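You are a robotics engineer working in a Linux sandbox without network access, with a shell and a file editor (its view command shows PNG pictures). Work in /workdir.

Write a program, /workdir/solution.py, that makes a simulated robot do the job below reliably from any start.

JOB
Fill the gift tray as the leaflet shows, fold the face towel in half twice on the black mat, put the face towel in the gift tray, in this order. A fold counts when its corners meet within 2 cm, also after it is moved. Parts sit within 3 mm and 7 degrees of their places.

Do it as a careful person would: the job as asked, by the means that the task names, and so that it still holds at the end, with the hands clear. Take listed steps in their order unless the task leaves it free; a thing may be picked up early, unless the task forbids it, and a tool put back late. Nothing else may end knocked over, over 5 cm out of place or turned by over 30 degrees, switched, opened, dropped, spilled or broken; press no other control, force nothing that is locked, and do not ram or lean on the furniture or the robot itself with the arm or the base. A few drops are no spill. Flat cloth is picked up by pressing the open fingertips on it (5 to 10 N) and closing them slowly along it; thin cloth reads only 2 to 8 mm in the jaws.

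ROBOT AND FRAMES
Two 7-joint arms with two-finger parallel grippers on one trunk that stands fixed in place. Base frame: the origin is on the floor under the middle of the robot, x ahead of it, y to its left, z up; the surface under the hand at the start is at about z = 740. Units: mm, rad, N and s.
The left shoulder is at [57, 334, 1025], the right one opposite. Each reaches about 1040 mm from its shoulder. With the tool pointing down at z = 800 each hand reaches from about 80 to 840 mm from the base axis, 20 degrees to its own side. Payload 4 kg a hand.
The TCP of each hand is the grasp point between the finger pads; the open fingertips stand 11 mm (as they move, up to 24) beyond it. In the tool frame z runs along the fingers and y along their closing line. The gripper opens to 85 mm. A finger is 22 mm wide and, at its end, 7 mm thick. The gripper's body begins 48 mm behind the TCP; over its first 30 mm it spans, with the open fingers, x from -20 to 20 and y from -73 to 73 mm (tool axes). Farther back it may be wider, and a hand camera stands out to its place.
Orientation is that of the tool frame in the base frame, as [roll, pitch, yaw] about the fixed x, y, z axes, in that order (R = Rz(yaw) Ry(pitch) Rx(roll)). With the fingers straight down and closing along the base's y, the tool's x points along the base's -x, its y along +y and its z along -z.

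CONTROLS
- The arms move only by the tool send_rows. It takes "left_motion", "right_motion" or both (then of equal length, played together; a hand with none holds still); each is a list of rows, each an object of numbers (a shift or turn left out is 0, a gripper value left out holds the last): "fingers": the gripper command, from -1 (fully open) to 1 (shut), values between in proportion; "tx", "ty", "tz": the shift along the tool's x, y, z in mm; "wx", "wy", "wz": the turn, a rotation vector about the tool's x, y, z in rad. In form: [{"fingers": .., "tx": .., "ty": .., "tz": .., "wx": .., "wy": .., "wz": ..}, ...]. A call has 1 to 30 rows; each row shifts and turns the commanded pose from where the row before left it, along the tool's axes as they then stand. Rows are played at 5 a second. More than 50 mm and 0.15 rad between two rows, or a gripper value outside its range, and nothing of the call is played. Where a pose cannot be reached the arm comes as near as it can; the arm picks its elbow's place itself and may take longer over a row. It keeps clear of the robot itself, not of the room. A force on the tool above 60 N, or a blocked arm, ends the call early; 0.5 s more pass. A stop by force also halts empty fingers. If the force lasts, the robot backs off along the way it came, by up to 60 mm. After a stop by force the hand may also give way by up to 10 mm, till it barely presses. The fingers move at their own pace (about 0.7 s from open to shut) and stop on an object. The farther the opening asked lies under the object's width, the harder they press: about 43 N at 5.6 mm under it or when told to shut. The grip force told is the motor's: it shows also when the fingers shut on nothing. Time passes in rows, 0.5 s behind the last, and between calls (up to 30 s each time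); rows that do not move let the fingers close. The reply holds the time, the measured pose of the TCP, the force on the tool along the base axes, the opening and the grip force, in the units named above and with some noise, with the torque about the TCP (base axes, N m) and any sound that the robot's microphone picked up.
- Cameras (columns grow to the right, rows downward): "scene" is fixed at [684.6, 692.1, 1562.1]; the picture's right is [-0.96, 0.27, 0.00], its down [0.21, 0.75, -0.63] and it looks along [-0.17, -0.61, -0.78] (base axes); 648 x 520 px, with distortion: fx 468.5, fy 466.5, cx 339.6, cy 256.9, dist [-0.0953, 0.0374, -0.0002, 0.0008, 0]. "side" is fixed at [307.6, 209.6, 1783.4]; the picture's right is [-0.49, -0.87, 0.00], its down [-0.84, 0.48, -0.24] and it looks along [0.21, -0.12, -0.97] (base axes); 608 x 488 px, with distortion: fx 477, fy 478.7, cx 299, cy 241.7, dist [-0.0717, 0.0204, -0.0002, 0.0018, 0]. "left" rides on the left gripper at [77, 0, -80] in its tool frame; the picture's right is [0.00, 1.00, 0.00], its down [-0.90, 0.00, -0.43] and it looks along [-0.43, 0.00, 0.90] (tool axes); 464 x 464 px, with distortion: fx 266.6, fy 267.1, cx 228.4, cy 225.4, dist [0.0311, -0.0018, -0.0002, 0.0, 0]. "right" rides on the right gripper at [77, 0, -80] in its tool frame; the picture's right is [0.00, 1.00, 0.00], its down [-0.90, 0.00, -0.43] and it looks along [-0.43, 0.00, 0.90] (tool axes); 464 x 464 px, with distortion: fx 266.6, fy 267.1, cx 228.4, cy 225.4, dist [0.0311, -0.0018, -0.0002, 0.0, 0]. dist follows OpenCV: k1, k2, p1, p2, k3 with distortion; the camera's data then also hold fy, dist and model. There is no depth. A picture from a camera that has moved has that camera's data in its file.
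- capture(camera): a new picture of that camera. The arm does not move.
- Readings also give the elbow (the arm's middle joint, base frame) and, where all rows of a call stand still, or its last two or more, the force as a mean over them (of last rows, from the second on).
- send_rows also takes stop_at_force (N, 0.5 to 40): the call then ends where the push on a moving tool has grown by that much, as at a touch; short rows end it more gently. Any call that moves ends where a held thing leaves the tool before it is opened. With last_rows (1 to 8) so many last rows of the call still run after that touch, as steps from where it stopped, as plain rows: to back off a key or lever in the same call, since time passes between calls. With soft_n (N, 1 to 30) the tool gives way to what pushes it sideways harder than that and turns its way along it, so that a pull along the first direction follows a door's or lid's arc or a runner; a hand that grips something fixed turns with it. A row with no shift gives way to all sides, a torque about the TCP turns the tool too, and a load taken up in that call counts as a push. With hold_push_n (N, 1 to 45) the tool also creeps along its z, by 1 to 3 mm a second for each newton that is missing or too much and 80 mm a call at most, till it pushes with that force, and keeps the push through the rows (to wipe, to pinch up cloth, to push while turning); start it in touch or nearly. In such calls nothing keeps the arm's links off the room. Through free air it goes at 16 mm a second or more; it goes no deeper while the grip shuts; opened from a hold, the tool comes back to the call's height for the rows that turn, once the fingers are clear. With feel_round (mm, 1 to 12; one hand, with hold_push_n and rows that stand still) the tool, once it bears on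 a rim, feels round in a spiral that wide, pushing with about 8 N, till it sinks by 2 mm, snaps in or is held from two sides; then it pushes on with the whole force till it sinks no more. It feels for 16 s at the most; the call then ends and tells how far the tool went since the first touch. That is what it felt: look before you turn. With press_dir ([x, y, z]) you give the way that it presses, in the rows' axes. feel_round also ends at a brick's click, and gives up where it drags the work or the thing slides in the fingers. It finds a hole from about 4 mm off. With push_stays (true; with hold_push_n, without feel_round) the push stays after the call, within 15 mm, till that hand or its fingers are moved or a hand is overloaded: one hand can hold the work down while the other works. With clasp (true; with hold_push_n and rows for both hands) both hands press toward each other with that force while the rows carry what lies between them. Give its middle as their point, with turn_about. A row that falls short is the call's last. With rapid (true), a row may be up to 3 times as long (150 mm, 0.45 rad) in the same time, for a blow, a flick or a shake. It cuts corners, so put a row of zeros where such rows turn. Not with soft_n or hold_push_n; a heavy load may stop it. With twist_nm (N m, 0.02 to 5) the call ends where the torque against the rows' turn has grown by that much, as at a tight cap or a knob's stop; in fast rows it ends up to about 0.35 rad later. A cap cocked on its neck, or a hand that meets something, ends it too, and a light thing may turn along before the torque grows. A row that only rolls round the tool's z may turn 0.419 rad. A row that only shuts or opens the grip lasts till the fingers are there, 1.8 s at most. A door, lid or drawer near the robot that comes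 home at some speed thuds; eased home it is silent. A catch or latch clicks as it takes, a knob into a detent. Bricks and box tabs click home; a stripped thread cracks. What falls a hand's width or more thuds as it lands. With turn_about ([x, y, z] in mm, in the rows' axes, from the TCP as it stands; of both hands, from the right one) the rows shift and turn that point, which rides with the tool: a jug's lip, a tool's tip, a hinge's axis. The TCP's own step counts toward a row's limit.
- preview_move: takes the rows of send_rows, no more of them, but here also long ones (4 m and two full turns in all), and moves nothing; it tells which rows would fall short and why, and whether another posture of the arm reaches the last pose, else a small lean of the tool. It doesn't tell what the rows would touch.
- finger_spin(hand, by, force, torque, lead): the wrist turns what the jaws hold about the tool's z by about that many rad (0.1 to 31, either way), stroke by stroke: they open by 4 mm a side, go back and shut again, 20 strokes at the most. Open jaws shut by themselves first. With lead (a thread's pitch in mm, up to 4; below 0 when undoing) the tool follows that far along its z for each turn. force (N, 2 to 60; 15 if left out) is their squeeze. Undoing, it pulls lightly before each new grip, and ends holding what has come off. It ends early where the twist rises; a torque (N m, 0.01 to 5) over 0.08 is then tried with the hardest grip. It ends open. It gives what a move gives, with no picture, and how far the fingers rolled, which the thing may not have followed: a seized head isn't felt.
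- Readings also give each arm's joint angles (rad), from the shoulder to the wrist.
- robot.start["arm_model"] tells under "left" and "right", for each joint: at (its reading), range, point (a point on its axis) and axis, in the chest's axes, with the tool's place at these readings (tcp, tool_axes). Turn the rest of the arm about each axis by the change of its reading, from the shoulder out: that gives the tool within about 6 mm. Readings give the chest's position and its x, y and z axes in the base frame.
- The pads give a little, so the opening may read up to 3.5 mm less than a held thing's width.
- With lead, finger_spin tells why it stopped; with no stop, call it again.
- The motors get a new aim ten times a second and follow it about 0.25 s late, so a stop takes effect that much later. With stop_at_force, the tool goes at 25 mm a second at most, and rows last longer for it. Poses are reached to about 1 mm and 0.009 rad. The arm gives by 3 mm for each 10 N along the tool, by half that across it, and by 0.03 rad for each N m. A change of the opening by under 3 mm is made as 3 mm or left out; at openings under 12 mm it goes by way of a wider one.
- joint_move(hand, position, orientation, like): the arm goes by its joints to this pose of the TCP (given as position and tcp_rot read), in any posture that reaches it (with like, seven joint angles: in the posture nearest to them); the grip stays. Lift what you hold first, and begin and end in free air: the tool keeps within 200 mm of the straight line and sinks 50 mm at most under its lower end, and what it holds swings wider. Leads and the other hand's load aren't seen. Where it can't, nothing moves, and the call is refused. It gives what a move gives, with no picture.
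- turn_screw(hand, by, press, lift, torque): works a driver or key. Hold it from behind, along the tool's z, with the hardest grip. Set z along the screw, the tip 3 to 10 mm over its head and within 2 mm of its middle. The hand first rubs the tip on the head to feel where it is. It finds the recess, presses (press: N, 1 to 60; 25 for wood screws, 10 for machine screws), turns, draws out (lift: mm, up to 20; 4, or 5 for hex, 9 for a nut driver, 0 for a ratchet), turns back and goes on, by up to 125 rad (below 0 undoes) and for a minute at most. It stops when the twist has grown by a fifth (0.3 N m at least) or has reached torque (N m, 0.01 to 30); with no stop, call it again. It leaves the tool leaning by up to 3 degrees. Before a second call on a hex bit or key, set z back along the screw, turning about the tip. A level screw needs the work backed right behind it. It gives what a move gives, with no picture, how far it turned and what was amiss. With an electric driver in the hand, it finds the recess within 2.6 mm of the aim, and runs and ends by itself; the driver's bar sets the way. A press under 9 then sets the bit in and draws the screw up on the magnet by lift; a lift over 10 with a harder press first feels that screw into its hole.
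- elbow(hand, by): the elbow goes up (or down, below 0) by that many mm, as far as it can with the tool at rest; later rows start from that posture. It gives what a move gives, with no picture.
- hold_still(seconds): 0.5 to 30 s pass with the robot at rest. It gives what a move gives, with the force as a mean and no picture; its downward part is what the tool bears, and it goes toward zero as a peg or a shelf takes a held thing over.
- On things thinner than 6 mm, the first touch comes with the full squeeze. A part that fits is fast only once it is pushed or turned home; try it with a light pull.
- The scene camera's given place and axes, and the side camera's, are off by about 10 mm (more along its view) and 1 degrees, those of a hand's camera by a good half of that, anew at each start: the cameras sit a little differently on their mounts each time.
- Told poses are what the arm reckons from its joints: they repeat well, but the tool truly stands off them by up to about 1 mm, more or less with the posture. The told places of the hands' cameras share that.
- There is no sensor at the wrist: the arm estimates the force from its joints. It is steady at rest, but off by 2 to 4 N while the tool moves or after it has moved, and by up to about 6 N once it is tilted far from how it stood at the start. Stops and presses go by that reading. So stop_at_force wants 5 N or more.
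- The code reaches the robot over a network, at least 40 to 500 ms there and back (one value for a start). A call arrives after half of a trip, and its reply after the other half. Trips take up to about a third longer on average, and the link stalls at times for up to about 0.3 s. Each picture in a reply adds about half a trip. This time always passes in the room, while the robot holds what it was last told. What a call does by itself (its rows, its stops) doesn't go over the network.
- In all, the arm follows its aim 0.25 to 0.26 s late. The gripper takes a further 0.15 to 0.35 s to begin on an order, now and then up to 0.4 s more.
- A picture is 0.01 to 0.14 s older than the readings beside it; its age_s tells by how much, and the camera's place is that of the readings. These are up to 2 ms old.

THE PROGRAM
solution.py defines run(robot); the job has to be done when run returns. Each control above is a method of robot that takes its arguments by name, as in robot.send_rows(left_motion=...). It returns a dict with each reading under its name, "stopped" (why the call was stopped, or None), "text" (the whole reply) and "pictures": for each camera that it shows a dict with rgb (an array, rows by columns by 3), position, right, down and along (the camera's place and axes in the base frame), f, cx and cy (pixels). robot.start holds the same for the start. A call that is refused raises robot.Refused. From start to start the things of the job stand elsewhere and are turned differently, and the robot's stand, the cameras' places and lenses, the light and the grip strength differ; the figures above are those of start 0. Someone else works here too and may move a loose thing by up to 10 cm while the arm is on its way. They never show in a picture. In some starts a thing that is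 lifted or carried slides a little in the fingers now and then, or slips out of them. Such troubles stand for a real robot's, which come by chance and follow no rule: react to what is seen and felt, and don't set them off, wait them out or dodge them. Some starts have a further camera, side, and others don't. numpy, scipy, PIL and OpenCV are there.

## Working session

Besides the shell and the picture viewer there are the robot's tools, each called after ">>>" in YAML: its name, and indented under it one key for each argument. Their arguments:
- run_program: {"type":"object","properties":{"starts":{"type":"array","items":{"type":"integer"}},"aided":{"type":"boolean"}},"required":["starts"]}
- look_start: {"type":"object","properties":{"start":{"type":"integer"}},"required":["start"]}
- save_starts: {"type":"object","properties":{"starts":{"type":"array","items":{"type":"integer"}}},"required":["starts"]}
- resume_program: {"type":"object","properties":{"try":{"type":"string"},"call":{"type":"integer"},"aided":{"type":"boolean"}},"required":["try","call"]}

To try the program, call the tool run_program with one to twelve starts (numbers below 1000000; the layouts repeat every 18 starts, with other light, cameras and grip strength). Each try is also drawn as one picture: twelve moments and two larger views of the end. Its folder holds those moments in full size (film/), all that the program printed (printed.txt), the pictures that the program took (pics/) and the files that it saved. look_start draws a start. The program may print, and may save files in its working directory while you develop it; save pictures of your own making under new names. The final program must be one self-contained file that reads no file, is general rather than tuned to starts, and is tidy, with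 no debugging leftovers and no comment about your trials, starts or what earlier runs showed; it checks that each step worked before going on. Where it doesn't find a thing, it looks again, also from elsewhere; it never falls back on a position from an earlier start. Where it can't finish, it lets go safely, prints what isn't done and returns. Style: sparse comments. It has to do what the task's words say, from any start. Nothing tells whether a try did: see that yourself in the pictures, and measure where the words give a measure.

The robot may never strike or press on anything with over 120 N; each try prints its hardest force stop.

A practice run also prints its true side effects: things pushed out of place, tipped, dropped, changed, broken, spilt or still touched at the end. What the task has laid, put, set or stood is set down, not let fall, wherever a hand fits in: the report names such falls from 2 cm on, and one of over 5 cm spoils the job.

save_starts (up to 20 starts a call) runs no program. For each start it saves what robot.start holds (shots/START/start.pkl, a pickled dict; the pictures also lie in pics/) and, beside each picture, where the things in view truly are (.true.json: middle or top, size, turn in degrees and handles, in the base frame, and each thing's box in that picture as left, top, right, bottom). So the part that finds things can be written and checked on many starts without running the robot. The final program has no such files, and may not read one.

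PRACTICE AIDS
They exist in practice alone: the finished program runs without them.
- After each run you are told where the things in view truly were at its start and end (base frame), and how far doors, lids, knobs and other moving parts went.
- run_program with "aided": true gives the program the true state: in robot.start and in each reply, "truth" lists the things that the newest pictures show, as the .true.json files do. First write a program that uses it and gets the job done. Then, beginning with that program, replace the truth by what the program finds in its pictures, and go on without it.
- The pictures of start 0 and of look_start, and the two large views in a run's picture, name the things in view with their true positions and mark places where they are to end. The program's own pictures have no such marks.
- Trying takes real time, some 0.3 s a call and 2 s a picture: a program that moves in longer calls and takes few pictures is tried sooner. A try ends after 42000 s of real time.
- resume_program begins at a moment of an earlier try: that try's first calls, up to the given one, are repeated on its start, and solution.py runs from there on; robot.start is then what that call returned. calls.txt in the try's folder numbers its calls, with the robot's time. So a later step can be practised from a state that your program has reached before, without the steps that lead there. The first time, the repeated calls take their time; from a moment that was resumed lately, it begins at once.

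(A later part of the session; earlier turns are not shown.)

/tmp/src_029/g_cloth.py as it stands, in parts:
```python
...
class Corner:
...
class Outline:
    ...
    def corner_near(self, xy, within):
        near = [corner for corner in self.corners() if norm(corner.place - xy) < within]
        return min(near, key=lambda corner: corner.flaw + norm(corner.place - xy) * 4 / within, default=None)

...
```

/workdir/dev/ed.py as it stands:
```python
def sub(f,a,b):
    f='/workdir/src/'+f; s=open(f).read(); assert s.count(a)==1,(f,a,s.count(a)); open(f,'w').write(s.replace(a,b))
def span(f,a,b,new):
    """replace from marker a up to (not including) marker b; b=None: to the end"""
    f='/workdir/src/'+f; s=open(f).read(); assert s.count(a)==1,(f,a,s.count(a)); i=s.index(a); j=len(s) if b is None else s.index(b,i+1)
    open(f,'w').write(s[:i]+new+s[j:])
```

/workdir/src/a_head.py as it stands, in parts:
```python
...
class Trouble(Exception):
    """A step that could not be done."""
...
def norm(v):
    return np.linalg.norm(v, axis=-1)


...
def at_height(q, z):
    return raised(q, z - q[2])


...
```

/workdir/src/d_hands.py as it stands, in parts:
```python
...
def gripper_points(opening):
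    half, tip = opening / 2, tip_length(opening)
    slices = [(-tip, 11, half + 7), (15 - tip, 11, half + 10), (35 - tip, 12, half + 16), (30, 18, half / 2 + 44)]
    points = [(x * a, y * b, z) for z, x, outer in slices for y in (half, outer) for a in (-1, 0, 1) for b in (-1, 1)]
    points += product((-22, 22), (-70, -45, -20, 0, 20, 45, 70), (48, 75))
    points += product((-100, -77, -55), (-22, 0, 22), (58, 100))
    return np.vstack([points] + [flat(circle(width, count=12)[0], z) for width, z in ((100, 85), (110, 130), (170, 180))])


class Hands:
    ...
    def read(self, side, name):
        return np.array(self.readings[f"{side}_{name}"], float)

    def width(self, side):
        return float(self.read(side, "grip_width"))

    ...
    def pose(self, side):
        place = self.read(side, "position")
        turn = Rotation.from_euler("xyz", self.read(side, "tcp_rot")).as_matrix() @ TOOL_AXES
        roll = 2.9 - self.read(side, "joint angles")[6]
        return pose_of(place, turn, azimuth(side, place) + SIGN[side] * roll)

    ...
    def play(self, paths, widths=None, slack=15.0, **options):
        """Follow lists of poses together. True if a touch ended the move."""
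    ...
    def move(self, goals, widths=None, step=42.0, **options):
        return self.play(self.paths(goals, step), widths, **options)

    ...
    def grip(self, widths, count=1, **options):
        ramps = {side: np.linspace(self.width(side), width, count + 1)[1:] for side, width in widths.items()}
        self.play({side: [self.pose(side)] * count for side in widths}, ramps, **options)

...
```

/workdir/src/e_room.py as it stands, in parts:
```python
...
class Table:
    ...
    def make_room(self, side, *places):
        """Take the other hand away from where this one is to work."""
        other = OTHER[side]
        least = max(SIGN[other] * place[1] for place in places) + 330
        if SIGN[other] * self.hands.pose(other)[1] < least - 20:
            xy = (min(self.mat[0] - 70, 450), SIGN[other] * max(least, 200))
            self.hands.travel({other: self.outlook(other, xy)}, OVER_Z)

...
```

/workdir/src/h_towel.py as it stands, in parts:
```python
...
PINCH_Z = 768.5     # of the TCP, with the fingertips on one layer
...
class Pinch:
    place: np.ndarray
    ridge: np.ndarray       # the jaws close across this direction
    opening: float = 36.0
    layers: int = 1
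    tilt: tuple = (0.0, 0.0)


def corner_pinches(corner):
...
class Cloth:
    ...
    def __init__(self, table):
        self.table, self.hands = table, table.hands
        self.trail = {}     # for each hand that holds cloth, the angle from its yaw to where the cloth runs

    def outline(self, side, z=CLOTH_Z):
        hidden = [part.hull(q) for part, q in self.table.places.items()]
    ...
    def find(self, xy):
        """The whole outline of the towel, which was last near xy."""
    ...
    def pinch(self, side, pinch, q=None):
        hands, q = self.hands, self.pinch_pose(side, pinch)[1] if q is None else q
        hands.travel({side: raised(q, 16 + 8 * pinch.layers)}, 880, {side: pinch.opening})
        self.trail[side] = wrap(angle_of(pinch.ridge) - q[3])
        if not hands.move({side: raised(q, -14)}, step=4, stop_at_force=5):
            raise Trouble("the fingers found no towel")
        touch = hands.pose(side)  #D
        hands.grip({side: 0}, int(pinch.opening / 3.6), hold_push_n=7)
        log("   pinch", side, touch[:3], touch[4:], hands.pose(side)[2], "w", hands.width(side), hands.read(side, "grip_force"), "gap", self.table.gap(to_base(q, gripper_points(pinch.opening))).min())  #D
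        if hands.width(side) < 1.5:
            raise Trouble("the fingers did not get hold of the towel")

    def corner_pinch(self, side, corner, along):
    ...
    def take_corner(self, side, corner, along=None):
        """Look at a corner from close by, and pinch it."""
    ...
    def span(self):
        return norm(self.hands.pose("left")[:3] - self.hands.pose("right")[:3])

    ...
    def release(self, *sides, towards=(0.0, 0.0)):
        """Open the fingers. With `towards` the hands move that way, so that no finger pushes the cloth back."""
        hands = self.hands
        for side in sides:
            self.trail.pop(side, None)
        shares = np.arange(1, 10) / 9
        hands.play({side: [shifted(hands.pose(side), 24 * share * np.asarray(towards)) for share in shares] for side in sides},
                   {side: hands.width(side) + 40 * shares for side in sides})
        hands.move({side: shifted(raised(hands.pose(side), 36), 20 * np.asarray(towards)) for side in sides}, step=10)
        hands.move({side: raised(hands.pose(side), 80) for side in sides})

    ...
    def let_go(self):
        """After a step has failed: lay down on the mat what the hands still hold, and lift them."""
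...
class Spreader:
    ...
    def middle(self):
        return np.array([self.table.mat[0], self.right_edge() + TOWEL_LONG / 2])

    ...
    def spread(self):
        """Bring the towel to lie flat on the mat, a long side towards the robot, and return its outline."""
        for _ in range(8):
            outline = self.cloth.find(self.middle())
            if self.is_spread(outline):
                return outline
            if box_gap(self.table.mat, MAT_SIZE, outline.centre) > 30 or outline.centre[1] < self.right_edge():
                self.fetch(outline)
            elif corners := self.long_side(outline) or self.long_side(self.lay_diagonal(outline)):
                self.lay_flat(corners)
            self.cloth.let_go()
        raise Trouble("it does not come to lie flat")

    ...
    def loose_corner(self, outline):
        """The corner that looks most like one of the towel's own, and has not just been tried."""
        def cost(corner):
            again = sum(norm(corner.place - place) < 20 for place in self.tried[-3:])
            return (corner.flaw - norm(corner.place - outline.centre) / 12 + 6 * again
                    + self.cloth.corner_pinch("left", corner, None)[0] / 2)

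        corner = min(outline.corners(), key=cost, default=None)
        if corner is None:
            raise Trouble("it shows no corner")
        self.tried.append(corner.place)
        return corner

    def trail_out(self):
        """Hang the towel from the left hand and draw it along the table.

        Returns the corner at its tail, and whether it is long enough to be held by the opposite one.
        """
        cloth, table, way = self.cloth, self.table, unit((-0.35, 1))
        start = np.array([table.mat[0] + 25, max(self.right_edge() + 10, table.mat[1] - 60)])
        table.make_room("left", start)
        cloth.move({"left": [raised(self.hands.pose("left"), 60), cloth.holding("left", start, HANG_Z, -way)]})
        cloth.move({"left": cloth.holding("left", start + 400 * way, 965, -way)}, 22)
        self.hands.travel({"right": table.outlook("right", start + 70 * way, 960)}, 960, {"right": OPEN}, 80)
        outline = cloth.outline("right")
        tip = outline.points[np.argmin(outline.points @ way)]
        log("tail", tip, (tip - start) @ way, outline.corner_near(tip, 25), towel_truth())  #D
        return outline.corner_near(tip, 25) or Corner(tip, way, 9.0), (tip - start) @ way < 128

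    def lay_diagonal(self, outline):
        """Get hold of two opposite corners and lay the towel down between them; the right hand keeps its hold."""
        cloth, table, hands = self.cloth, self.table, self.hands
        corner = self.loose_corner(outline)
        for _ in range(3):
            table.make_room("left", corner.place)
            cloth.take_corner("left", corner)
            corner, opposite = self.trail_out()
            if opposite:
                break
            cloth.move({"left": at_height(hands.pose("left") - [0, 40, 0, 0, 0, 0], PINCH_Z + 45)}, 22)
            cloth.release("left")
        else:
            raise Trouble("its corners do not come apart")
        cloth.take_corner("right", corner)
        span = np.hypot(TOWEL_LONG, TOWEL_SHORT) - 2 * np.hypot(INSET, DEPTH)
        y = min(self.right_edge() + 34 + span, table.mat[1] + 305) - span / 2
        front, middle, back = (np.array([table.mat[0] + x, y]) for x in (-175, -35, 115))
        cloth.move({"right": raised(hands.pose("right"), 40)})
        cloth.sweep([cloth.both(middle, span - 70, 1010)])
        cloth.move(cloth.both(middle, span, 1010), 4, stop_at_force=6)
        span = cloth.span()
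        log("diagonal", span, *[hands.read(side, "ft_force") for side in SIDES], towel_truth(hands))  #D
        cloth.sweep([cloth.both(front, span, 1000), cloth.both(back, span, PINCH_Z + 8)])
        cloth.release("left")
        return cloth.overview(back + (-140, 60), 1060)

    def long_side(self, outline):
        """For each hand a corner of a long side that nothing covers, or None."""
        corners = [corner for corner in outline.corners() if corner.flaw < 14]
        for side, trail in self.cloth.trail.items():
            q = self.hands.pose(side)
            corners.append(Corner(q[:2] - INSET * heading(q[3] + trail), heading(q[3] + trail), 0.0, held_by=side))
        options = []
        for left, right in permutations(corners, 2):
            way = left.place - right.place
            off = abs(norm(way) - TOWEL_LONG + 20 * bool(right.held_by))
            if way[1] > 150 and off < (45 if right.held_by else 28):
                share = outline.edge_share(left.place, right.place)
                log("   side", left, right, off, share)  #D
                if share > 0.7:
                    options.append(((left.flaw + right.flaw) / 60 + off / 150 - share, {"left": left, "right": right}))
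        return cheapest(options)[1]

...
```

```bash
cd /workdir && for s in 19 21 23 24 25 26 29 30 33 35; do grep -h -B3 "PRINT face" runs/030_start$s/log.txt | grep -v "^--" | awk -v s=$s '{a[NR%4]=$0} /PRINT face/ && !/corners do not meet/ {print "== " s; for(i=1;i<=4;i++) print substr(a[(NR+i)%4],1,170)}'; done
```

```text
== 19
  79.7 measure right face cream jar 0.97 0.54 0.97 [ 471.7  -150.54  742.      0.01   -0.      0.  ] err [ 0.7 -0.5 -0.5] tilt 0
  88.5    took 42.8 41.5
  92.3 STOP stopped in row 17 (right hand): the held thing left the tool; the commanded pose is now the measured one
  92.3 PRINT face cream jar: it slipped out of the fingers
== 19
 975.6 overview 23865.6 [[454, -196], [587, -196], [587, -7], [454, -7]] [<587,-188 @138 f1.0>, <587,-13 @-139 f2.2>, <453,-7 @-43 f2.3>, <458,-196 @48 f3.9>] TRUE [[461,
 975.6 PACKET [132.8  188.51] 184.67 [129.83 131.19] 0.95 [ 461 -183  745] (0 -5 6) (-1 -12 11) (-4 1 17) MAX 13
 986.5 STOP stopped in row 12 (right hand): the held thing left the tool; the commanded pose is now the measured one
 986.5 PRINT face towel: it slipped out of the fingers
== 19
 999.6    flat? [<464,-205 @51 f4.1>, <590,-202 @136 f2.4>, <582,-17 @-135 f3.3>, <445,-19 @-43 f1.9>] [-124.01 -165.09 -112.96 -162.88] 0.28 [-54.92 -91.21]
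1003.1 corner left <445,-19 @-43 f1.9> <445,-15 @-42 f2.4> nearest A off [-21. 174.] z 745.0
1011.5    pinch left [460.8 -33.7 777.1] [0.01 0.  ] 779.5 w 4.4 41.7 gap 155.93
1023.8 PRINT face towel: it is not to be seen
== 19
1055.9    pinch left [610.   44.2 774.7] [-0. -0.] 773.8 w 5.2 27.3 gap 134.84
1069.5 tail [523.06  68.29] 164.93 None TRUE [[594,105,760],[581,110,744],[421,356,830],[485,352,921]] open 0.3 top 960.0 sides [21,306,111,314]
1083.6 corner left <523,68 @109 f9.0> None nearest B off [-58. -42.] z 744.0
1083.6 PRINT face towel: the towel's corner is not where it was
== 19
1480.0 overview 24889.6 [[485, -456], [675, -464], [681, -324], [491, -316]] [<671,-462 @129 f1.9>, <680,-324 @-135 f2.8>, <489,-326 @-36 f5.7>, <497,-451 @46 f6.1>] TRUE
1480.0    flat? [<497,-451 @46 f6.1>, <671,-462 @129 f1.9>, <680,-324 @-135 f2.8>, <489,-326 @-36 f5.7>] [ -75.52 -211.25  -59.39 -224.31] 0.28 [   8.93 -371.38]
1493.9 STOP stopped in row 3 (right hand): the held thing left the tool; the commanded pose is now the measured one
1493.9 PRINT face towel: it slipped out of the fingers
== 19
1560.0 overview 22188.8 [[352, 73], [523, -19], [589, 103], [418, 195]] [<410,179 @-68 f1.3>, <359,67 @30 f2.2>, <586,94 @-173 f2.5>, <488,-2 @94 f3.1>] TRUE [[407,178,74
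1562.8 corner left <410,179 @-68 f1.3> <410,178 @-68 f2.3> nearest A off [ 3. -0.] z 745.0
1579.5    pinch left [414.1 153.5 772.5] [ 0.01 -0.  ] 770.0 w 1.2 4.1 gap 116.98
1579.5 PRINT face towel: the fingers did not get hold of the towel
== 21
 425.9 corner right <476,167 @95 f1.5> <476,167 @95 f1.1> nearest A off [-0. -1.] z 745.0
 434.2    pinch right [478.5 192.7 768.5] [-0.  0.] 768.9 w 3.9 37.4 gap 76.05
 441.4 diagonal 382.5 [ 0.5 -3.7  0. ] [-1.2  1.6 -1.9] TRUE [[476,39,986],[494,173,810],[477,452,985],[468,314,801]] open 0.28 top 1000.0 sides [222,330,230,332]
 447.1 PRINT face towel: the right hand fell short of its aim
== 21
1167.9 corner left <427,249 @123 f14.9> <424,244 @113 f11.7> nearest B off [26. -3.] z 747.0
1177.2    pinch left [417.1 266.9 767.7] [-0.  0.] 769.9 w 3.2 43.0 gap 136.0
1192.0 tail [489.27 237.88] 136.26 <491,236 @109 f0.6> TRUE [[395,405,749],[428,517,932],[438,424,743],[490,236,745]] open 0.33 top 977.0 sides [217,211,195,194]
1201.5 PRINT face towel: its corners do not come apart
== 21
1260.4    pinch left [330.8 208.6 775.3] [0.01 0.  ] 774.3 w 2.3 33.4 gap 78.27
1273.6 tail [475.22 209.67] 114.28 <470,207 @125 f15.4> TRUE [[499,286,745],[478,210,749],[442,545,808],[409,417,875]] open 0.29 top 948.0 sides [79,342,148,205]
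1278.0 corner right <470,207 @125 f15.4> None nearest B off [-8. -3.] z 749.0
1278.0 PRINT face towel: the towel's corner is not where it was
== 23
 645.5 overview 20986.88 [[455, 37], [595, 83], [540, 247], [401, 201]] [<404,202 @-31 f1.1>, <529,239 @-119 f3.1>, <453,67 @60 f3.4>, <577,77 @138 f5.8>, <577,131 @-161 
 649.1 corner left <404,202 @-31 f1.1> <405,205 @-29 f2.0> nearest A off [-70.  11.] z 745.0
 660.6    pinch left [425.  189.1 778. ] [0. 0.] 777.4 w 5.6 28.4 gap 183.01
 672.9 PRINT face towel: it is not to be seen
== 23
1020.7 overview 20840.96 [[428, 84], [587, 155], [532, 280], [372, 209]] [<529,278 @-109 f2.6>, <424,95 @67 f3.6>, <582,161 @164 f4.8>, <395,212 @-50 f6.1>] TRUE [[564,15
1024.8 corner left <529,278 @-109 f2.6> <520,281 @-106 f1.7> nearest A off [-44. 123.] z 751.0
1030.9    pinch left [519.  255.9 776.7] [ 0. -0.] 777.0 w 7.9 28.6 gap 112.58
1044.2 PRINT face towel: it is not to be seen
== 23
1465.0 tail [546.48 126.24] 118.65 <552,123 @124 f4.0> TRUE [[490,220,745],[548,127,745],[480,434,825],[444,427,899]] open 0.3 top 954.0 sides [110,324,83,262]
1468.4 corner right <552,123 @124 f4.0> <549,126 @132 f6.2> nearest B off [ 1. -1.] z 745.0
1476.8 STOP stopped in row 9 (right hand): the held thing left the tool; the commanded pose is now the measured one
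1476.8 PRINT face towel: it slipped out of the fingers
== 23
1497.3    side <401,369 @-24 f5.9> <623,87 @161 f1.7> 8.7 0.24
1501.6 corner left <428,390 @-92 f5.7> <429,390 @-93 f3.8> nearest D off [-1.  1.] z 743.0
1513.3    pinch left [431.  365.7 769.6] [ 0. -0.] 769.8 w 0.3 3.7 gap 26.84
1513.3 PRINT face towel: the fingers did not get hold of the towel
== 24
  30.2 relay face cream jar 5.94 ('left', array([560.74, 366.99, 781.57,   2.36,   0.  ,  -0.  ]), 0.0)
  38.3 measure left face cream jar 0.96 0.75 0.97 [561.77 366.63 740.     0.     0.     0.  ] err [-0.2 -0.4 -0.5] tilt 0
  44.5    took 0.0 34.5
  46.2 PRINT face cream jar: the fingers did not close on it
== 24
 776.6 overview 21530.88 [[350, 82], [532, 105], [513, 247], [332, 224]] [<347,105 @47 f1.4>, <505,245 @-125 f4.0>, <530,113 @148 f4.0>, <366,213 @-62 f7.3>] TRUE [[515,1
 782.6 corner left <347,105 @47 f1.4> <345,101 @48 f1.6> nearest D off [-164.   -7.] z 764.0
 794.6    pinch left [364.4 116.9 777.1] [-0.  0.] 777.4 w 7.5 23.1 gap 155.04
 808.9 PRINT face towel: it is not to be seen
== 24
 859.8 tail [507.97 238.14] 219.74 <510,238 @127 f12.1> TRUE [[367,426,789],[528,283,747],[509,236,749],[376,407,828]] open 0.23 top 954.0 sides [219,51,231,44]
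 884.9 corner left <510,238 @127 f12.1> <507,236 @128 f12.1> nearest C off [ 3. -2.] z 756.0
 893.3    pinch left [488.  259.9 767.2] [-0.  0.] 769.2 w 4.0 43.2 gap 102.89
 910.5 PRINT face towel: it is not to be seen
== 24
 932.7 overview 22152.96 [[433, 35], [625, 136], [547, 284], [355, 183]] [<552,258 @-112 f2.2>, <550,93 @104 f4.3>, <611,168 @-175 f5.6>, <359,185 @-7 f7.9>, <395,149 @59
 936.8 corner left <552,258 @-112 f2.2> <550,257 @-109 f2.8> nearest A off [-2. -1.] z 745.0
 943.9    pinch left [548.4 232.7 770.8] [-0.   -0.01] 771.1 w 4.0 42.4 gap 131.95
 956.5 PRINT face towel: it is not to be seen
== 24
1184.0    flat? [<367,-53 @48 f4.4>, <503,-50 @143 f7.8>, <519,121 @-142 f3.6>, <391,138 @-55 f1.3>] [-113.75 -178.08 -120.41 -157.33] 0.29 [-78.97 -62.18]
1187.5 corner left <391,138 @-55 f1.3> <392,143 @-56 f1.4> nearest C off [ 29. 170.] z 763.0
1195.8    pinch left [403.1 120.2 777.7] [-0. -0.] 778.6 w 4.8 42.7 gap 123.94
1208.5 PRINT face towel: it is not to be seen
== 25
 890.0 corner right <384,-68 @39 f2.5> <383,-68 @38 f2.2> nearest B off [-1. -4.] z 745.0
 899.1    pinch right [398.5 -49.5 768.1] [0. 0.] 769.0 w 4.9 26.5 gap 51.19
 906.4 edge 312.3 [ 1.9 -1.3 -1.7] [-0.6 -0.7 -0.9] TRUE [[648,-87,802],[624,-71,1027],[624,272,1026],[617,260,803]] open 0.16 top 1041.0 sides [227,343,223,348]
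 918.8 PRINT face towel: it does not come to lie flat
== 25
1194.3 tail [438.23 181.61] 271.53 <421,176 @64 f9.1> TRUE [[418,177,746],[386,248,743],[359,292,920],[374,317,895]] open 0.2 top 947.0 sides [78,184,38,209]
1211.3 corner left <421,176 @64 f9.1> <416,181 @71 f15.2> nearest A off [ 0. -0.] z 745.0
1219.6    pinch left [432.4 199.4 772.7] [-0.    0.01] 772.0 w 4.3 40.0 gap 72.52
1235.8 PRINT face towel: it is not to be seen
== 26
 916.7    pinch left [388.5 110.8 768.6] [ 0. -0.] 769.2 w 4.3 22.6 gap 158.16
 929.2 tail [348.21  99.91] 204.21 None TRUE [[241,385,749],[326,317,941],[280,79,748],[391,231,755]] open 0.46 top 954.0 sides [221,310,188,215]
 943.2 corner left <348,100 @109 f9.0> None nearest C off [68. 21.] z 748.0
 943.2 PRINT face towel: the towel's corner is not where it was
== 29
 730.5 overview 21245.44 [[482, 7], [624, 102], [543, 224], [400, 129]] [<532,213 @-100 f2.1>, <475,33 @75 f2.4>, <619,111 @175 f2.8>, <412,137 @-25 f4.2>] TRUE [[421,144
 733.1 corner left <619,111 @175 f2.8> <621,117 @177 f3.3> nearest A off [200. -27.] z 745.0
 740.6    pinch left [597.5 112.2 778.7] [-0.  0.] 777.7 w 6.3 20.7 gap 95.74
 755.0 PRINT face towel: it is not to be seen
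== 29
1223.4 corner left <546,102 @103 f1.1> <547,100 @103 f0.4> nearest D off [-0. -3.] z 748.0
1231.9    pinch left [545.6 123.2 768.5] [0. 0.] 769.1 w 4.5 28.4 gap 141.7
1248.5 tail [457.54  60.17] 131.89 <456,62 @69 f5.1> TRUE [[611,244,745],[460,57,767],[436,220,772],[475,364,948]] open 0.32 top 959.0 sides [241,165,231,272]
1257.4 PRINT face towel: its corners do not come apart
== 29
1480.8 overview 23498.24 [[441, -30], [572, -35], [579, 149], [448, 154]] [<442,-30 @43 f1.0>, <448,154 @-48 f1.6>, <578,145 @-138 f2.3>, <571,-35 @132 f2.6>] TRUE [[444,
1480.8 PACKET [131.9  184.37] 182.16 [128.47 131.02] 0.97 [448 -21 745] (4 -10 7) (-5 -9 12) (-4 -3 25) MAX 11
1497.0 STOP stopped in row 12 (right hand): the held thing left the tool; the commanded pose is now the measured one
1497.0 PRINT face towel: it slipped out of the fingers
== 29
1529.4    pinch left [458.7 -18.6 777.2] [0.01 0.01] 777.8 w 7.2 18.9 gap 43.04
1543.7 tail [540.79 126.63] 167.11 None TRUE [[475,357,957],[469,351,950],[612,173,745],[604,152,752]] open 0.35 top 963.0 sides [11,307,24,317]
1560.9 corner left <541,127 @109 f9.0> None nearest D off [-63. -25.] z 752.0
1560.9 PRINT face towel: the towel's corner is not where it was
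== 29
1694.9 corner left <545,215 @-10 f1.5> <545,217 @-11 f0.9> nearest B off [-2.  3.] z 745.0
1702.3    pinch left [567.9 207.  768.7] [ 0. -0.] 769.4 w 3.9 28.6 gap 112.86
1705.5 corner right <726,-51 @158 f4.9> None nearest C off [29. 25.] z 745.0
1705.5 PRINT face towel: the towel's corner is not where it was
== 30
 678.1 overview 25306.88 [[291, -59], [479, -14], [441, 143], [253, 97]] [<411,136 @-107 f4.2>, <461,-16 @146 f4.7>, <266,60 @-11 f7.5>, <451,103 @-139 f14.2>] TRUE [[400
 682.5 corner left <411,136 @-107 f4.2> <402,142 @-112 f2.9> nearest B off [35. 24.] z 745.0
 688.7 STOP stopped in row 5 (left hand): the held thing left the tool; the commanded pose is now the measured one
 688.7 PRINT face towel: it slipped out of the fingers
== 30
 750.7    pinch left [424.2 102.9 774.3] [-0.  0.] 774.2 w 6.8 20.9 gap 132.55
 765.4 tail [349.78  91.46] 178.23 <350,91 @117 f18.7> TRUE [[421,281,855],[380,327,944],[410,119,745],[350,140,745]] open 0.31 top 961.0 sides [108,289,64,192]
 781.6 corner left <350,91 @117 f18.7> None nearest D off [  0. -49.] z 745.0
 781.6 PRINT face towel: the towel's corner is not where it was
== 30
1157.5    pinch left [381.7 123.1 770.3] [0.   0.01] 772.1 w 12.3 14.2 gap 147.41
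1172.2 tail [410.96 106.46] 168.71 <411,105 @91 f19.0> TRUE [[345,93,746],[401,103,747],[256,379,844],[273,328,901]] open 0.36 top 956.0 sides [57,327,78,291]
1187.5 corner left <411,105 @91 f19.0> None nearest B off [10.  2.] z 747.0
1187.5 PRINT face towel: the towel's corner is not where it was
== 30
1549.7 overview 22673.92 [[291, -68], [420, -65], [415, 121], [287, 118]] [<416,113 @-137 f1.3>, <293,-68 @46 f1.7>, <420,-58 @140 f2.0>, <288,119 @-47 f3.0>] TRUE [[293,
1549.7 PACKET [128.28 186.15] 182.22 [124.78 126.88] 0.95 [294 -59 748] (-1 -7 6) (0 -8 12) (1 4 19) MAX 12
1559.5 STOP stopped in row 8 (right hand): the held thing left the tool; the commanded pose is now the measured one
1559.5 PRINT face towel: it slipped out of the fingers
== 30
1571.8    flat? [<294,-73 @47 f1.6>, <423,-69 @138 f2.5>, <416,113 @-133 f2.3>, <287,116 @-46 f1.9>] [-120.54 -168.52 -120.27 -161.53] 0.28 [-70.28 -84.14]
1575.2 corner left <287,116 @-46 f1.9> <286,118 @-47 f2.0> nearest B off [ -6. 173.] z 745.0
1582.7    pinch left [300.2  97.1 776.5] [ 0. -0.] 777.9 w 11.2 20.7 gap 114.38
1596.6 PRINT face towel: it is not to be seen
== 33
 669.2 overview 21570.56 [[379, -58], [505, 56], [392, 180], [266, 66]] [<406,153 @-90 f2.8>, <488,40 @170 f2.9>, <416,-24 @100 f5.6>, <277,57 @9 f6.3>, <473,91 @-169 f21
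 671.7 corner left <488,40 @170 f2.9> <488,40 @170 f1.9> nearest B off [1. 2.] z 750.0
 680.5    pinch left [463.8  41.4 770.9] [ 0. -0.] 774.0 w 7.2 26.2 gap 130.08
 693.3 PRINT face towel: it is not to be seen
== 33
1446.5 overview 25232.64 [[379, -348], [490, -429], [606, -270], [494, -189]] [<488,-197 @-75 f1.7>, <489,-428 @97 f1.8>, <385,-340 @3 f2.2>, <598,-260 @-161 f5.4>] TRUE 
1446.5    flat? [<385,-340 @3 f2.2>, <489,-428 @97 f1.8>, <598,-260 @-161 f5.4>, <488,-197 @-75 f1.7>] [-112.9  -149.55 -122.67 -174.11] 0.29 [  14.82 -351.84]
1461.3 STOP stopped in row 3 (right hand): the held thing left the tool; the commanded pose is now the measured one
1461.3 PRINT face towel: it slipped out of the fingers
== 33
1521.2 overview 15207.68 [[282, 7], [431, -12], [447, 107], [297, 126]] [<428,109 @-139 f2.1>, <286,10 @40 f2.6>, <308,111 @-48 f7.4>, <408,-8 @121 f8.0>, <440,48 @-175 f
1524.7 corner left <428,109 @-139 f2.1> <427,116 @-136 f4.1> nearest D off [-3. 70.] z 800.0
1531.2    pinch left [411.   97.  775.9] [-0.01  0.  ] 779.1 w 6.5 20.0 gap 162.25
1544.3 PRINT face towel: it is not to be seen
== 33
1567.5 overview 27336.96 [[283, 73], [439, -22], [547, 157], [390, 251]] [<425,189 @-97 f2.6>, <326,151 @-54 f3.5>, <309,64 @24 f3.8>, <508,183 @-92 f4.0>, <539,154 @-168
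1572.4 corner left <309,64 @24 f3.8> <302,67 @25 f4.6> nearest B off [-28. -82.] z 748.0
1588.8    pinch left [326.6  67.9 775.8] [-0.  0.] 776.8 w 6.8 29.0 gap 172.34
1602.3 PRINT face towel: it is not to be seen
== 33
1624.0 overview 25995.52 [[321, -43], [543, -15], [521, 163], [298, 135]] [<356,144 @-76 f2.4>, <387,-36 @76 f3.5>, <303,67 @4 f4.8>, <419,150 @-80 f10.2>, <520,159 @-129
1630.4 corner left <387,-36 @76 f3.5> <382,-38 @77 f2.8> nearest B off [  24. -181.] z 745.0
1637.5    pinch left [395.3 -17.3 778. ] [-0. -0.] 779.0 w 7.6 24.3 gap 90.78
1652.5 PRINT face towel: it is not to be seen
== 35
 668.7 overview 18215.68 [[436, 59], [556, 153], [461, 276], [340, 183]] [<428,98 @70 f3.5>, <341,186 @-13 f4.2>, <553,145 @159 f4.4>, <440,255 @-92 f6.1>, <391,124 @75 f
 673.1 corner left <341,186 @-13 f4.2> <340,184 @-10 f4.0> nearest A off [-96.  -0.] z 745.0
 684.9    pinch left [365.  178.5 780.5] [0.01 0.  ] 780.0 w 6.8 15.1 gap 172.81
 698.6 PRINT face towel: it is not to be seen
== 35
 719.9 overview 24400.64 [[341, 169], [482, 47], [590, 172], [449, 294]] [<429,271 @-76 f1.7>, <456,69 @79 f2.5>, <568,140 @167 f4.0>, <346,173 @3 f4.5>, <539,220 @-144 f
 722.6 corner left <429,271 @-76 f1.7> <437,282 @-87 f3.9> nearest A off [-11. 162.] z 745.0
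 728.3 STOP stopped in row 5 (left hand): the held thing left the tool; the commanded pose is now the measured one
 728.3 PRINT face towel: it slipped out of the fingers
== 35
1121.6 overview 16838.4 [[404, 54], [561, 128], [500, 256], [343, 182]] [<457,236 @-102 f3.2>, <349,188 @-33 f3.2>, <525,110 @128 f8.2>, <383,120 @61 f8.3>, <547,154 @169
1125.4 corner left <349,188 @-33 f3.2> <349,192 @-28 f2.3> nearest C off [-56.  75.] z 748.0
1133.6    pinch left [368.  176.6 781.4] [ 0.   -0.01] 779.1 w 9.2 30.1 gap 173.09
1147.3 PRINT face towel: it is not to be seen
== 35
1695.7 overview 21350.4 [[419, 35], [544, 94], [469, 256], [344, 197]] [<345,200 @-27 f2.2>, <533,85 @143 f2.4>, <409,62 @64 f3.1>, <468,245 @-111 f3.4>] TRUE [[399,144,7
1699.7 corner left <345,200 @-27 f2.2> <343,204 @-26 f3.3> nearest A off [-56.  60.] z 745.0
1712.6    pinch left [364.4 191.8 777.4] [0. 0.] 777.8 w 7.1 14.2 gap 178.48
1726.3 PRINT face towel: it is not to be seen
```

```bash
cd /workdir && grep " 447\.\| 441\." runs/030_start21/moves.txt | cut -c1-260; grep -h "TEXT" runs/030_*/log.txt | grep -v "thud\|other arm" | cut -c1-200 | head -20; awk '$1>380 && $1<960' runs/030_start25/log.txt | grep "flat?\|tail\|diagonal\|edge" | cut -c1-200
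```

```text
220 441.4 left [ 489.2   436.3  1009.6     2.31    0.      0.  ] miss [ 0.38  0.6  -0.4   0.    0.    0.  ] w 4.4 38.0 F [0.5, -3.7, 0.0] j7 0.916 {'stop_at_force': 6} 
220 441.4 right [ 488.7    53.8  1009.8    -2.37    0.     -0.  ] miss [-0.12 -0.61 -0.2  -0.    0.   -0.  ] w 3.9 36.9 F [-1.2, 1.6, -1.9] j7 0.066 {'stop_at_force': 6} 
221 447.1 left [637.5 435.  776.2   2.3  -0.    0. ] miss [-1.32 -1.3  -0.3  -0.   -0.    0.  ] w 4.4 37.8 F [-1.1, -1.3, 1.1] j7 0.796 {} 
221 447.1 right [643.3   56.9  795.9   -2.36   0.01   0.  ] miss [ 4.48  3.1  19.4  -0.    0.01  0.  ] w 3.9 36.7 F [-1.4, 1.0, 23.0] j7 0.209 {} 
 818.3 TEXT right hand out of reach, approached as far as the arm can: row 16 (row 16: joint 1 at its end (1 is at the shoulder); short by 17.0 mm and 0.035 rad)
1442.1 TEXT right hand out of reach, approached as far as the arm can: row 16 (row 16: joint 1 at its end (1 is at the shoulder); short by 18.0 mm and 0.017 rad)
 399.7 tail [521.48  37.17] 106.09 <522,35 @109 f0.4> TRUE [[521,36,746],[558,214,743],[406,318,951],[403,226,743]] open 0.33 top 958.0 sides [182,278,227,224]
 420.6 diagonal 382.5 [ 1.1 -1.4  0.6] [-1.6 -2.1 -0.1] TRUE [[479,-111,983],[501,32,808],[484,294,996],[468,112,855]] open 0.29 top 1002.0 sides [227,323,231,257]
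 480.7 edge 300.6 [-1.2 -3.6 -1. ] [-3.1  1.4 -0.9] TRUE [[638,-70,800],[624,-67,1026],[608,270,1048],[634,31,1048]] open 0.15 top 1048.0 sides [226,338,240,268]
 538.6 edge 309.7 [-1.7 -1.9 -1.7] [-1.5  1.8 -1.1] TRUE [[647,-70,801],[624,-70,1026],[617,277,1049],[652,173,905]] open 0.19 top 1051.0 sides [226,348,181,264]
 597.0 edge 309.1 [-0.9 -3.7 -1.4] [-0.4  0.1 -0.9] TRUE [[651,-59,803],[625,-72,1027],[615,280,1047],[633,206,905]] open 0.18 top 1056.0 sides [226,353,161,285]
 660.2 edge 308.6 [-0.8 -5.1 -2.5] [-1.7  3.1  1.7] TRUE [[653,-60,800],[624,-71,1025],[613,283,1043],[635,223,894]] open 0.19 top 1054.0 sides [227,355,162,299]
 721.5 edge 310.0 [-1.  -4.  -1.4] [-2.6  1.1 -1.4] TRUE [[653,-61,801],[624,-70,1027],[616,284,1039],[632,231,891]] open 0.17 top 1055.0 sides [228,354,158,306]
 785.4 edge 309.9 [ 1.1 -3.3 -2.3] [-1.4  3.3 -1.2] TRUE [[655,-67,804],[625,-71,1028],[608,276,1039],[627,230,881]] open 0.19 top 1052.0 sides [226,348,166,308]
 847.7 edge 309.6 [ 0.5 -4.3 -1.7] [-1.   3.4 -0.6] TRUE [[654,-66,802],[624,-70,1027],[597,277,1034],[622,249,859]] open 0.19 top 1042.0 sides [227,348,179,322]
 906.4 edge 312.3 [ 1.9 -1.3 -1.7] [-0.6 -0.7 -0.9] TRUE [[648,-87,802],[624,-71,1027],[624,272,1026],[617,260,803]] open 0.16 top 1041.0 sides [227,343,223,348]
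 925.9    flat? [<386,-78 @42 f2.2>, <639,-89 @132 f3.3>, <634,271 @-132 f2.7>, <385,271 @-47 f3.9>] [ 3.99 10.22 -1.46 -0.69] 1.02 [-14.14  -6.03]
```

```bash
cd /workdir && cat dev/t_at.py | head -20; awk '$1>420 && $1<610' runs/030_start25/log.txt | cut -c1-250; python dev/t_at.py 030_start25 450 495 500 555 610 800; grep calibrated runs/030_start21/log.txt | cut -c1-150
```

```text
# t_at.py RUN:t,t,t ... : crops round the towel with true corners
exec(open('/workdir/dev/lab.py').read())
size=int(os.environ.get('SZ',380)); cols=int(os.environ.get('COLS',4)); span=float(os.environ.get('SPAN',260))
ims=[]
for arg in sys.argv[1:]:
    run,_,sel=arg.partition(':'); S=shots(run)
    for t in sel.split(','):
        side=t[-1] if t[-1] in 'lrs' else 'lrs'; t=float(t.rstrip('lrs'))
        s=min((s for s in S if s['side'][0] in side),key=lambda s:abs(s['t']-t)); v=View(pic(s['file']),np.array(s['mount']),s['width'])
        tw=s['truth']['face towel']; C=np.array(tw['own_corners'],float); c=(C.mean(0)+tw['centre'])/2
        uv=v.project(c); n=min(span*v.lens[0,0]/((c-v.eye)@v.axes[2]),460); k=size/n; sg=1 if s['side']=='scene' else -1
        uv=np.clip(uv,n/2,np.array(v.val.shape[::-1])-n/2)
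        M=np.array([[sg*k,0,size/2-sg*k*uv[0]],[0,sg*k,size/2-sg*k*uv[1]]])
        im=cv2.warpAffine(cv2.imread(s['file']),M,(size,size),flags=cv2.INTER_CUBIC)
        for i,p in enumerate(v.project(C)):
            p=np.round(M@np.r_[p,1]).astype(int); cv2.circle(im,tuple(p),2,(0,0,255),-1); cv2.putText(im,'ABCD'[i],tuple(p+[3,-3]),0,0.4,(255,0,0),1,cv2.LINE_AA)
        ims.append(tag(im,f"{run.split('start')[-1]} {s['t']:.0f}{s['side'][0]}"))
sheet(ims,cols); print(len(ims))
 420.6 diagonal 382.5 [ 1.1 -1.4  0.6] [-1.6 -2.1 -0.1] TRUE [[479,-111,983],[501,32,808],[484,294,996],[468,112,855]] open 0.29 top 1002.0 sides [227,323,231,257]
 437.3 overview 52674.56 [[438, 32], [644, -117], [853, 171], [647, 320]] [<461,40 @6 f2.2>, <654,316 @-101 f6.8>, <503,118 @-2 f241.8>] TRUE [[628,-111,750],[463,42,750],[646,314,756],[499,114,753]] open 0.6 top 765.0 sides [225,328,248,259]
 437.3    side <654,316 @-101 f6.8> <461,40 @6 f2.2> 13.81 0.95
 447.9 corner left <654,316 @-101 f6.8> <647,317 @-91 f11.2> nearest C off [1. 3.] z 756.0
 461.6    pinch left [647.2 286.9 764.9] [-0. -0.] 766.6 w 6.5 19.8 gap 11.9
 463.8 corner right <461,40 @6 f2.2> <460,43 @4 f0.9> nearest B off [-2. -2.] z 750.0
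 473.6    pinch right [484.1  49.4 768.5] [-0.   -0.01] 769.2 w 4.0 38.6 gap 91.49
 480.7 edge 300.6 [-1.2 -3.6 -1. ] [-3.1  1.4 -0.9] TRUE [[638,-70,800],[624,-67,1026],[608,270,1048],[634,31,1048]] open 0.15 top 1048.0 sides [226,338,240,268]
 505.4 overview 58128.64 [[381, -82], [643, -94], [659, 269], [397, 281]] [<635,-95 @127 f1.9>, <382,-60 @35 f2.1>, <401,282 @-74 f10.0>] TRUE [[635,-91,745],[383,-56,745],[399,279,762],[403,37,754]] open 0.64 top 770.0 sides [254,336,242,265]
 505.4    side <401,282 @-74 f10.0> <382,-60 @35 f2.1> 8.39 0.94
 509.8 corner left <401,282 @-74 f10.0> <399,285 @-72 f13.7> nearest C off [-0.  6.] z 762.0
 519.2    pinch left [407.2 256.2 761.8] [-0. -0.] 764.0 w 5.2 24.5 gap 44.22
 522.6 corner right <382,-60 @35 f2.1> <382,-60 @35 f2.3> nearest B off [-1. -4.] z 745.0
 531.2    pinch right [399.4 -42.3 768.5] [ 0. -0.] 769.1 w 4.3 26.6 gap 54.62
 538.6 edge 309.7 [-1.7 -1.9 -1.7] [-1.5  1.8 -1.1] TRUE [[647,-70,801],[624,-70,1026],[617,277,1049],[652,173,905]] open 0.19 top 1051.0 sides [226,348,181,264]
 562.7 overview 65761.28 [[382, -76], [641, -89], [657, 273], [399, 285]] [<383,-60 @36 f2.3>, <639,-88 @132 f3.0>, <586,173 @-139 f3.4>, <400,286 @-69 f10.0>] TRUE [[636,-85,745],[384,-57,745],[399,284,759],[558,152,747]] open 0.72 top 788.0 sides [
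 562.7    side <400,286 @-69 f10.0> <383,-60 @36 f2.3> 4.05 0.98
 567.3 corner left <400,286 @-69 f10.0> <397,288 @-67 f11.0> nearest C off [-2.  4.] z 759.0
 576.7    pinch left [409.4 260.1 761.9] [-0. -0.] 764.0 w 4.0 39.8 gap 39.38
 580.1 corner right <383,-60 @36 f2.3> <382,-59 @37 f2.8> nearest B off [ 1. -4.] z 745.0
 589.7    pinch right [397.9 -39.2 768.7] [0. 0.] 769.1 w 4.9 26.5 gap 57.17
 597.0 edge 309.1 [-0.9 -3.7 -1.4] [-0.4  0.1 -0.9] TRUE [[651,-59,803],[625,-72,1027],[615,280,1047],[633,206,905]] open 0.18 top 1056.0 sides [226,353,161,285]
  19.5 calibrated [523.82 130.7  742.    -0.    -0.     0.  ] [521.7  -99.79 771.5    4.64  -0.     0.02] 0.94 0.88 [ 6.    0.09 10.97  0.    0.    0.Traceback (most recent call last):
  File "/workdir/dev/t_at.py", line 8, in <module>
    side=t[-1] if t[-1] in 'lrs' else 'lrs'; t=float(t.rstrip('lrs'))
                  ~^^^^
IndexError: string index out of range
```

View /workdir/view/a.png

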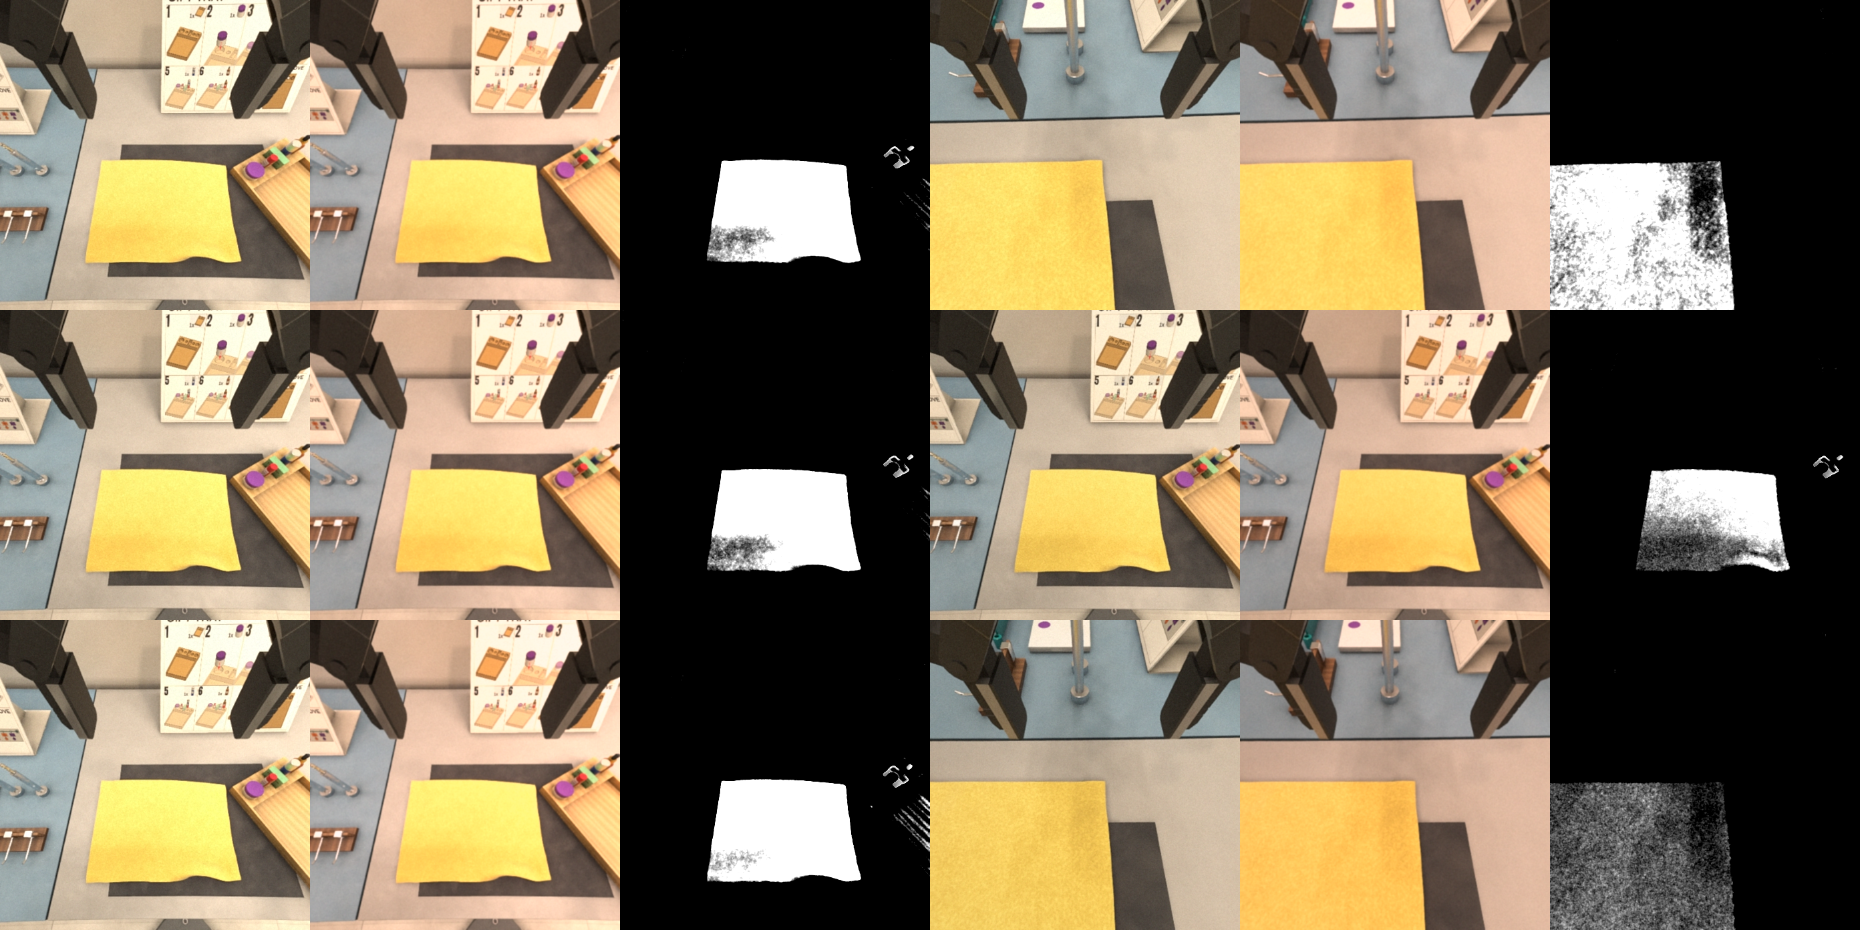

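```bash
cd /workdir && python - <<'EOF'
exec(open('/workdir/dev/ed.py').read())
sub('d_hands.py','''    points += product((-22, 22), (-70''','''    points += product((-11, 0, 11), (-half / 2, 0, half / 2), [-tip])
    points += product((-22, 22), (-70''')
# cloth
sub('h_towel.py','''    tilt: tuple = (0.0, 0.0)
''','''    tilt: tuple = (0.0, 0.0)
    push: float = 7.0
''')
sub('h_towel.py','''        touch = hands.pose(side)  #D
        hands.grip({side: 0}, int(pinch.opening / 3.6), hold_push_n=7)
''','''        touch = hands.pose(side)  #D
        widths = np.linspace(hands.width(side), 0, int(pinch.opening / 3.6) + 1)[1:]
        if pinch.layers > 2:
            widths = np.r_[[pinch.opening] * 7, widths, [0] * 3]
        hands.play({side: [hands.pose(side)] * len(widths)}, {side: widths}, hold_push_n=pinch.push)
''')
sub('h_towel.py','''        self.trail = {}     # for each hand that holds cloth, the angle from its yaw to where the cloth runs
''','''        self.trail = {}     # for each hand that holds cloth, the angle from its yaw to where the cloth runs
        self.released = None
''')
sub('h_towel.py','''        for side in sides:
            self.trail.pop(side, None)
''','''        for side in sides:
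            self.trail.pop(side, None)
        self.released = hands.pose(*sides)[:2] if len(sides) == 1 else None
''')
sub('h_towel.py','''        """The corner that looks most like one of the towel's own, and has not just been tried."""
        def cost(corner):
            again = sum(norm(corner.place - place) < 20 for place in self.tried[-3:])
            return (corner.flaw - norm(corner.place - outline.centre) / 12 + 6 * again
''','''        """The corner that is likeliest to be one of the towel's own, and has not just been tried."""
        def cost(corner):
            again = sum(norm(corner.place - place) < 20 for place in self.tried[-3:])
            hung = 0 if self.cloth.released is None else norm(corner.place - self.cloth.released)
            return (corner.flaw - norm(corner.place - outline.centre) / 12 - hung / 25 + 6 * again
''')
span('h_towel.py','''        Returns the corner at its tail, and whether''','''        cloth, table, way = self.cloth''','''        Returns the corner at its tail or None, and whether it is long enough to be held by the opposite one.
        """
''')
sub('h_towel.py','''        outline = cloth.outline("right")
        tip =''','''        try:
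            outline = cloth.outline("right")
        except Unseen:
            return None, False
        tip =''')
sub('h_towel.py','''        return outline.corner_near(tip, 25) or Corner(tip, way, 9.0), (tip - start) @ way < 128
''','''        return outline.corner_near(tip, 25), (tip - start) @ way < 128
''')
span('h_towel.py','''        corner = self.loose_corner(outline)
        for _ in range(3):''','''        cloth.take_corner("right", corner)''','''        corner = self.loose_corner(outline)
        for _ in range(5):
            table.make_room("left", corner.place)
            cloth.take_corner("left", corner)
            corner, opposite = self.trail_out()
            if corner and opposite:
                break
            if corner:
                cloth.move({"left": at_height(hands.pose("left") - [0, 40, 0, 0, 0, 0], PINCH_Z + 45)}, 22)
            cloth.let_go()
            corner = corner or self.loose_corner(cloth.find(self.middle()))
        else:
            raise Trouble("its corners do not come apart")
''')
sub('h_towel.py','''            elif corners := self.long_side(outline) or self.long_side(self.lay_diagonal(outline)):''','''            elif corners := self.long_side(outline, 8) or self.long_side(self.lay_diagonal(outline), 14):''')
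sub('h_towel.py','''    def long_side(self, outline):''','''    def long_side(self, outline, worst_flaw):''')
sub('h_towel.py','''if corner.flaw < 14]''','''if corner.flaw < worst_flaw]''')
EOF
grep -h "   side" runs/030_*/log.txt | awk '$NF>0.7' | sed 's/.*f\([0-9.]*\)>.*f\([0-9.]*\)>.*/\1 \2/' | awk '{m=$1>$2?$1:$2; printf "%d ", m}'; echo; grep -h "   laid\|pressed" runs/030_*/log.txt | cut -c1-110 | head -24
```

```text
1 11 1 5 0 5 1 1 5 1 1 2 3 1 2 3 8 13 3 5 1 2 2 11 3 2 6 10 10 5 5 5 10 2 4 1 2 11 2 0 6 1 9 4 4 11 3 3 1 1 3 9 2 9 2 9 1 1 2 2 2 3 2 5 2 1 3 3 12 2 3 1 2 2 2 3 3 2 2 9 3 2 2 2 2 2 2 1 1 3 1 1 2 13 1 3 2 1 3 6 6 5 6 6 1 1 7 5 
1416.0    laid [ 0.63  1.45 11.31  0.    0.05 -0.  ] 8.4 [ 530 -338  767] (6 9 2) (7 3 18) (28 4 37) MAX 28
1418.2    pressed [ 546.5  -361.7   785.7    -1.72    0.05   -0.01] 8.4 [0.6 1.3 7.6]
1863.2    laid [ 0.05  0.77  6.29  0.    0.05 -0.01] 11.2 [ 528 -326  760] (3 -10 14) (4 -9 24) (21 -11 45) MA
1865.4    pressed [ 540.6  -362.1   780.4    -1.71    0.05   -0.01] 11.2 [-0.5 -0.6  7.7]
2254.8    laid [ 0.53  0.4  11.8   0.    0.05 -0.01] 8.8 [ 525 -336  765] (-1 1 6) (5 2 32) (29 1 32) MAX 30
2256.9    pressed [ 537.4  -361.8   786.9    -1.71    0.05   -0.01] 8.8 [-1.4 -1.8  6.1]
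 657.4    laid [ 0.4   0.24  6.08  0.   -0.01 -0.05] 3.7 [620  -5 764] (-109 28 -13) (-18 -120 -9) (-19 -4 10)
 660.1    pressed [568.5  -13.9  782.2   -3.37  -0.01  -0.05] 3.7 [-0.5  1.9  6. ]
 991.2    laid [ 0.74  1.44 11.07 -0.   -0.01 -0.05] 10.8 [596   4 761] (0 -4 13) (2 -10 25) (-4 -26 36) MAX 2
 993.9    pressed [568.9   -6.   787.4   -3.37  -0.01  -0.05] 10.8 [0.8 1.9 6.2]
1776.3    laid [ 1.65  1.29 14.36 -0.    0.   -0.04] 9.9 [598   2 763] (-6 -7 13) (4 -2 19) (-9 -21 47) MAX 23
1778.9    pressed [567.5   -4.4  791.    -3.35  -0.01  -0.04] 9.9 [2.  3.2 6.6]
 565.4    laid [ 2.07  0.21 10.76 -0.   -0.04 -0.01] 8.9 [ 698 -208  763] (-12 -17 7) (-22 -15 38) (-32 -20 37
 567.4    pressed [ 666.8  -202.1   787.3    -4.46   -0.03   -0.01] 8.9 [ 1.7 -0.9  6.5]
 952.6    laid [ 0.5   1.01 11.56  0.   -0.05 -0.01] 8.2 [ 690 -221  763] (-5 -4 10) (-8 -10 26) (-26 -6 35) M
 954.6    pressed [ 668.3  -200.    787.7    -4.46   -0.04   -0.01] 8.2 [1.2 0.5 5.4]
1365.2    laid [-0.18  0.8  10.26 -0.   -0.05 -0.01] 8.2 [ 692 -230  766] (-12 -3 22) (-18 1 29) (-28 3 29) MA
1367.2    pressed [ 669.4  -199.9   786.9    -4.46   -0.05   -0.01] 8.2 [0.3 0.2 6.6]
1906.7    laid [-0.27 -0.58 13.06 -0.   -0.05 -0.01] 7.6 [ 703 -221  755] (-17 2 19) (-23 2 38) (-29 -4 47) MA
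1908.7    pressed [ 670.4  -200.1   789.2    -4.46   -0.04   -0.01] 7.6 [-0.1  0.3  6.5]
 705.9    laid [ 0.51  1.03 10.46 -0.   -0.05  0.02] 8.8 [ 627 -298  771] (-6 -4 4) (-14 8 32) (-20 12 27) MAX
 708.2    pressed [ 618.6  -265.    786.4    -5.     -0.05    0.02] 8.8 [0.9 1.1 6.9]
1623.1    laid [ 1.08 -0.93 10.56  0.   -0.04  0.01] 8.8 [ 624 -305  773] (5 7 4) (-4 8 17) (-22 20 23) MAX 30
1625.3    pressed [ 620.9  -267.    787.1    -4.99   -0.04    0.01] 8.8 [ 1.5 -0.7  7. ]
```

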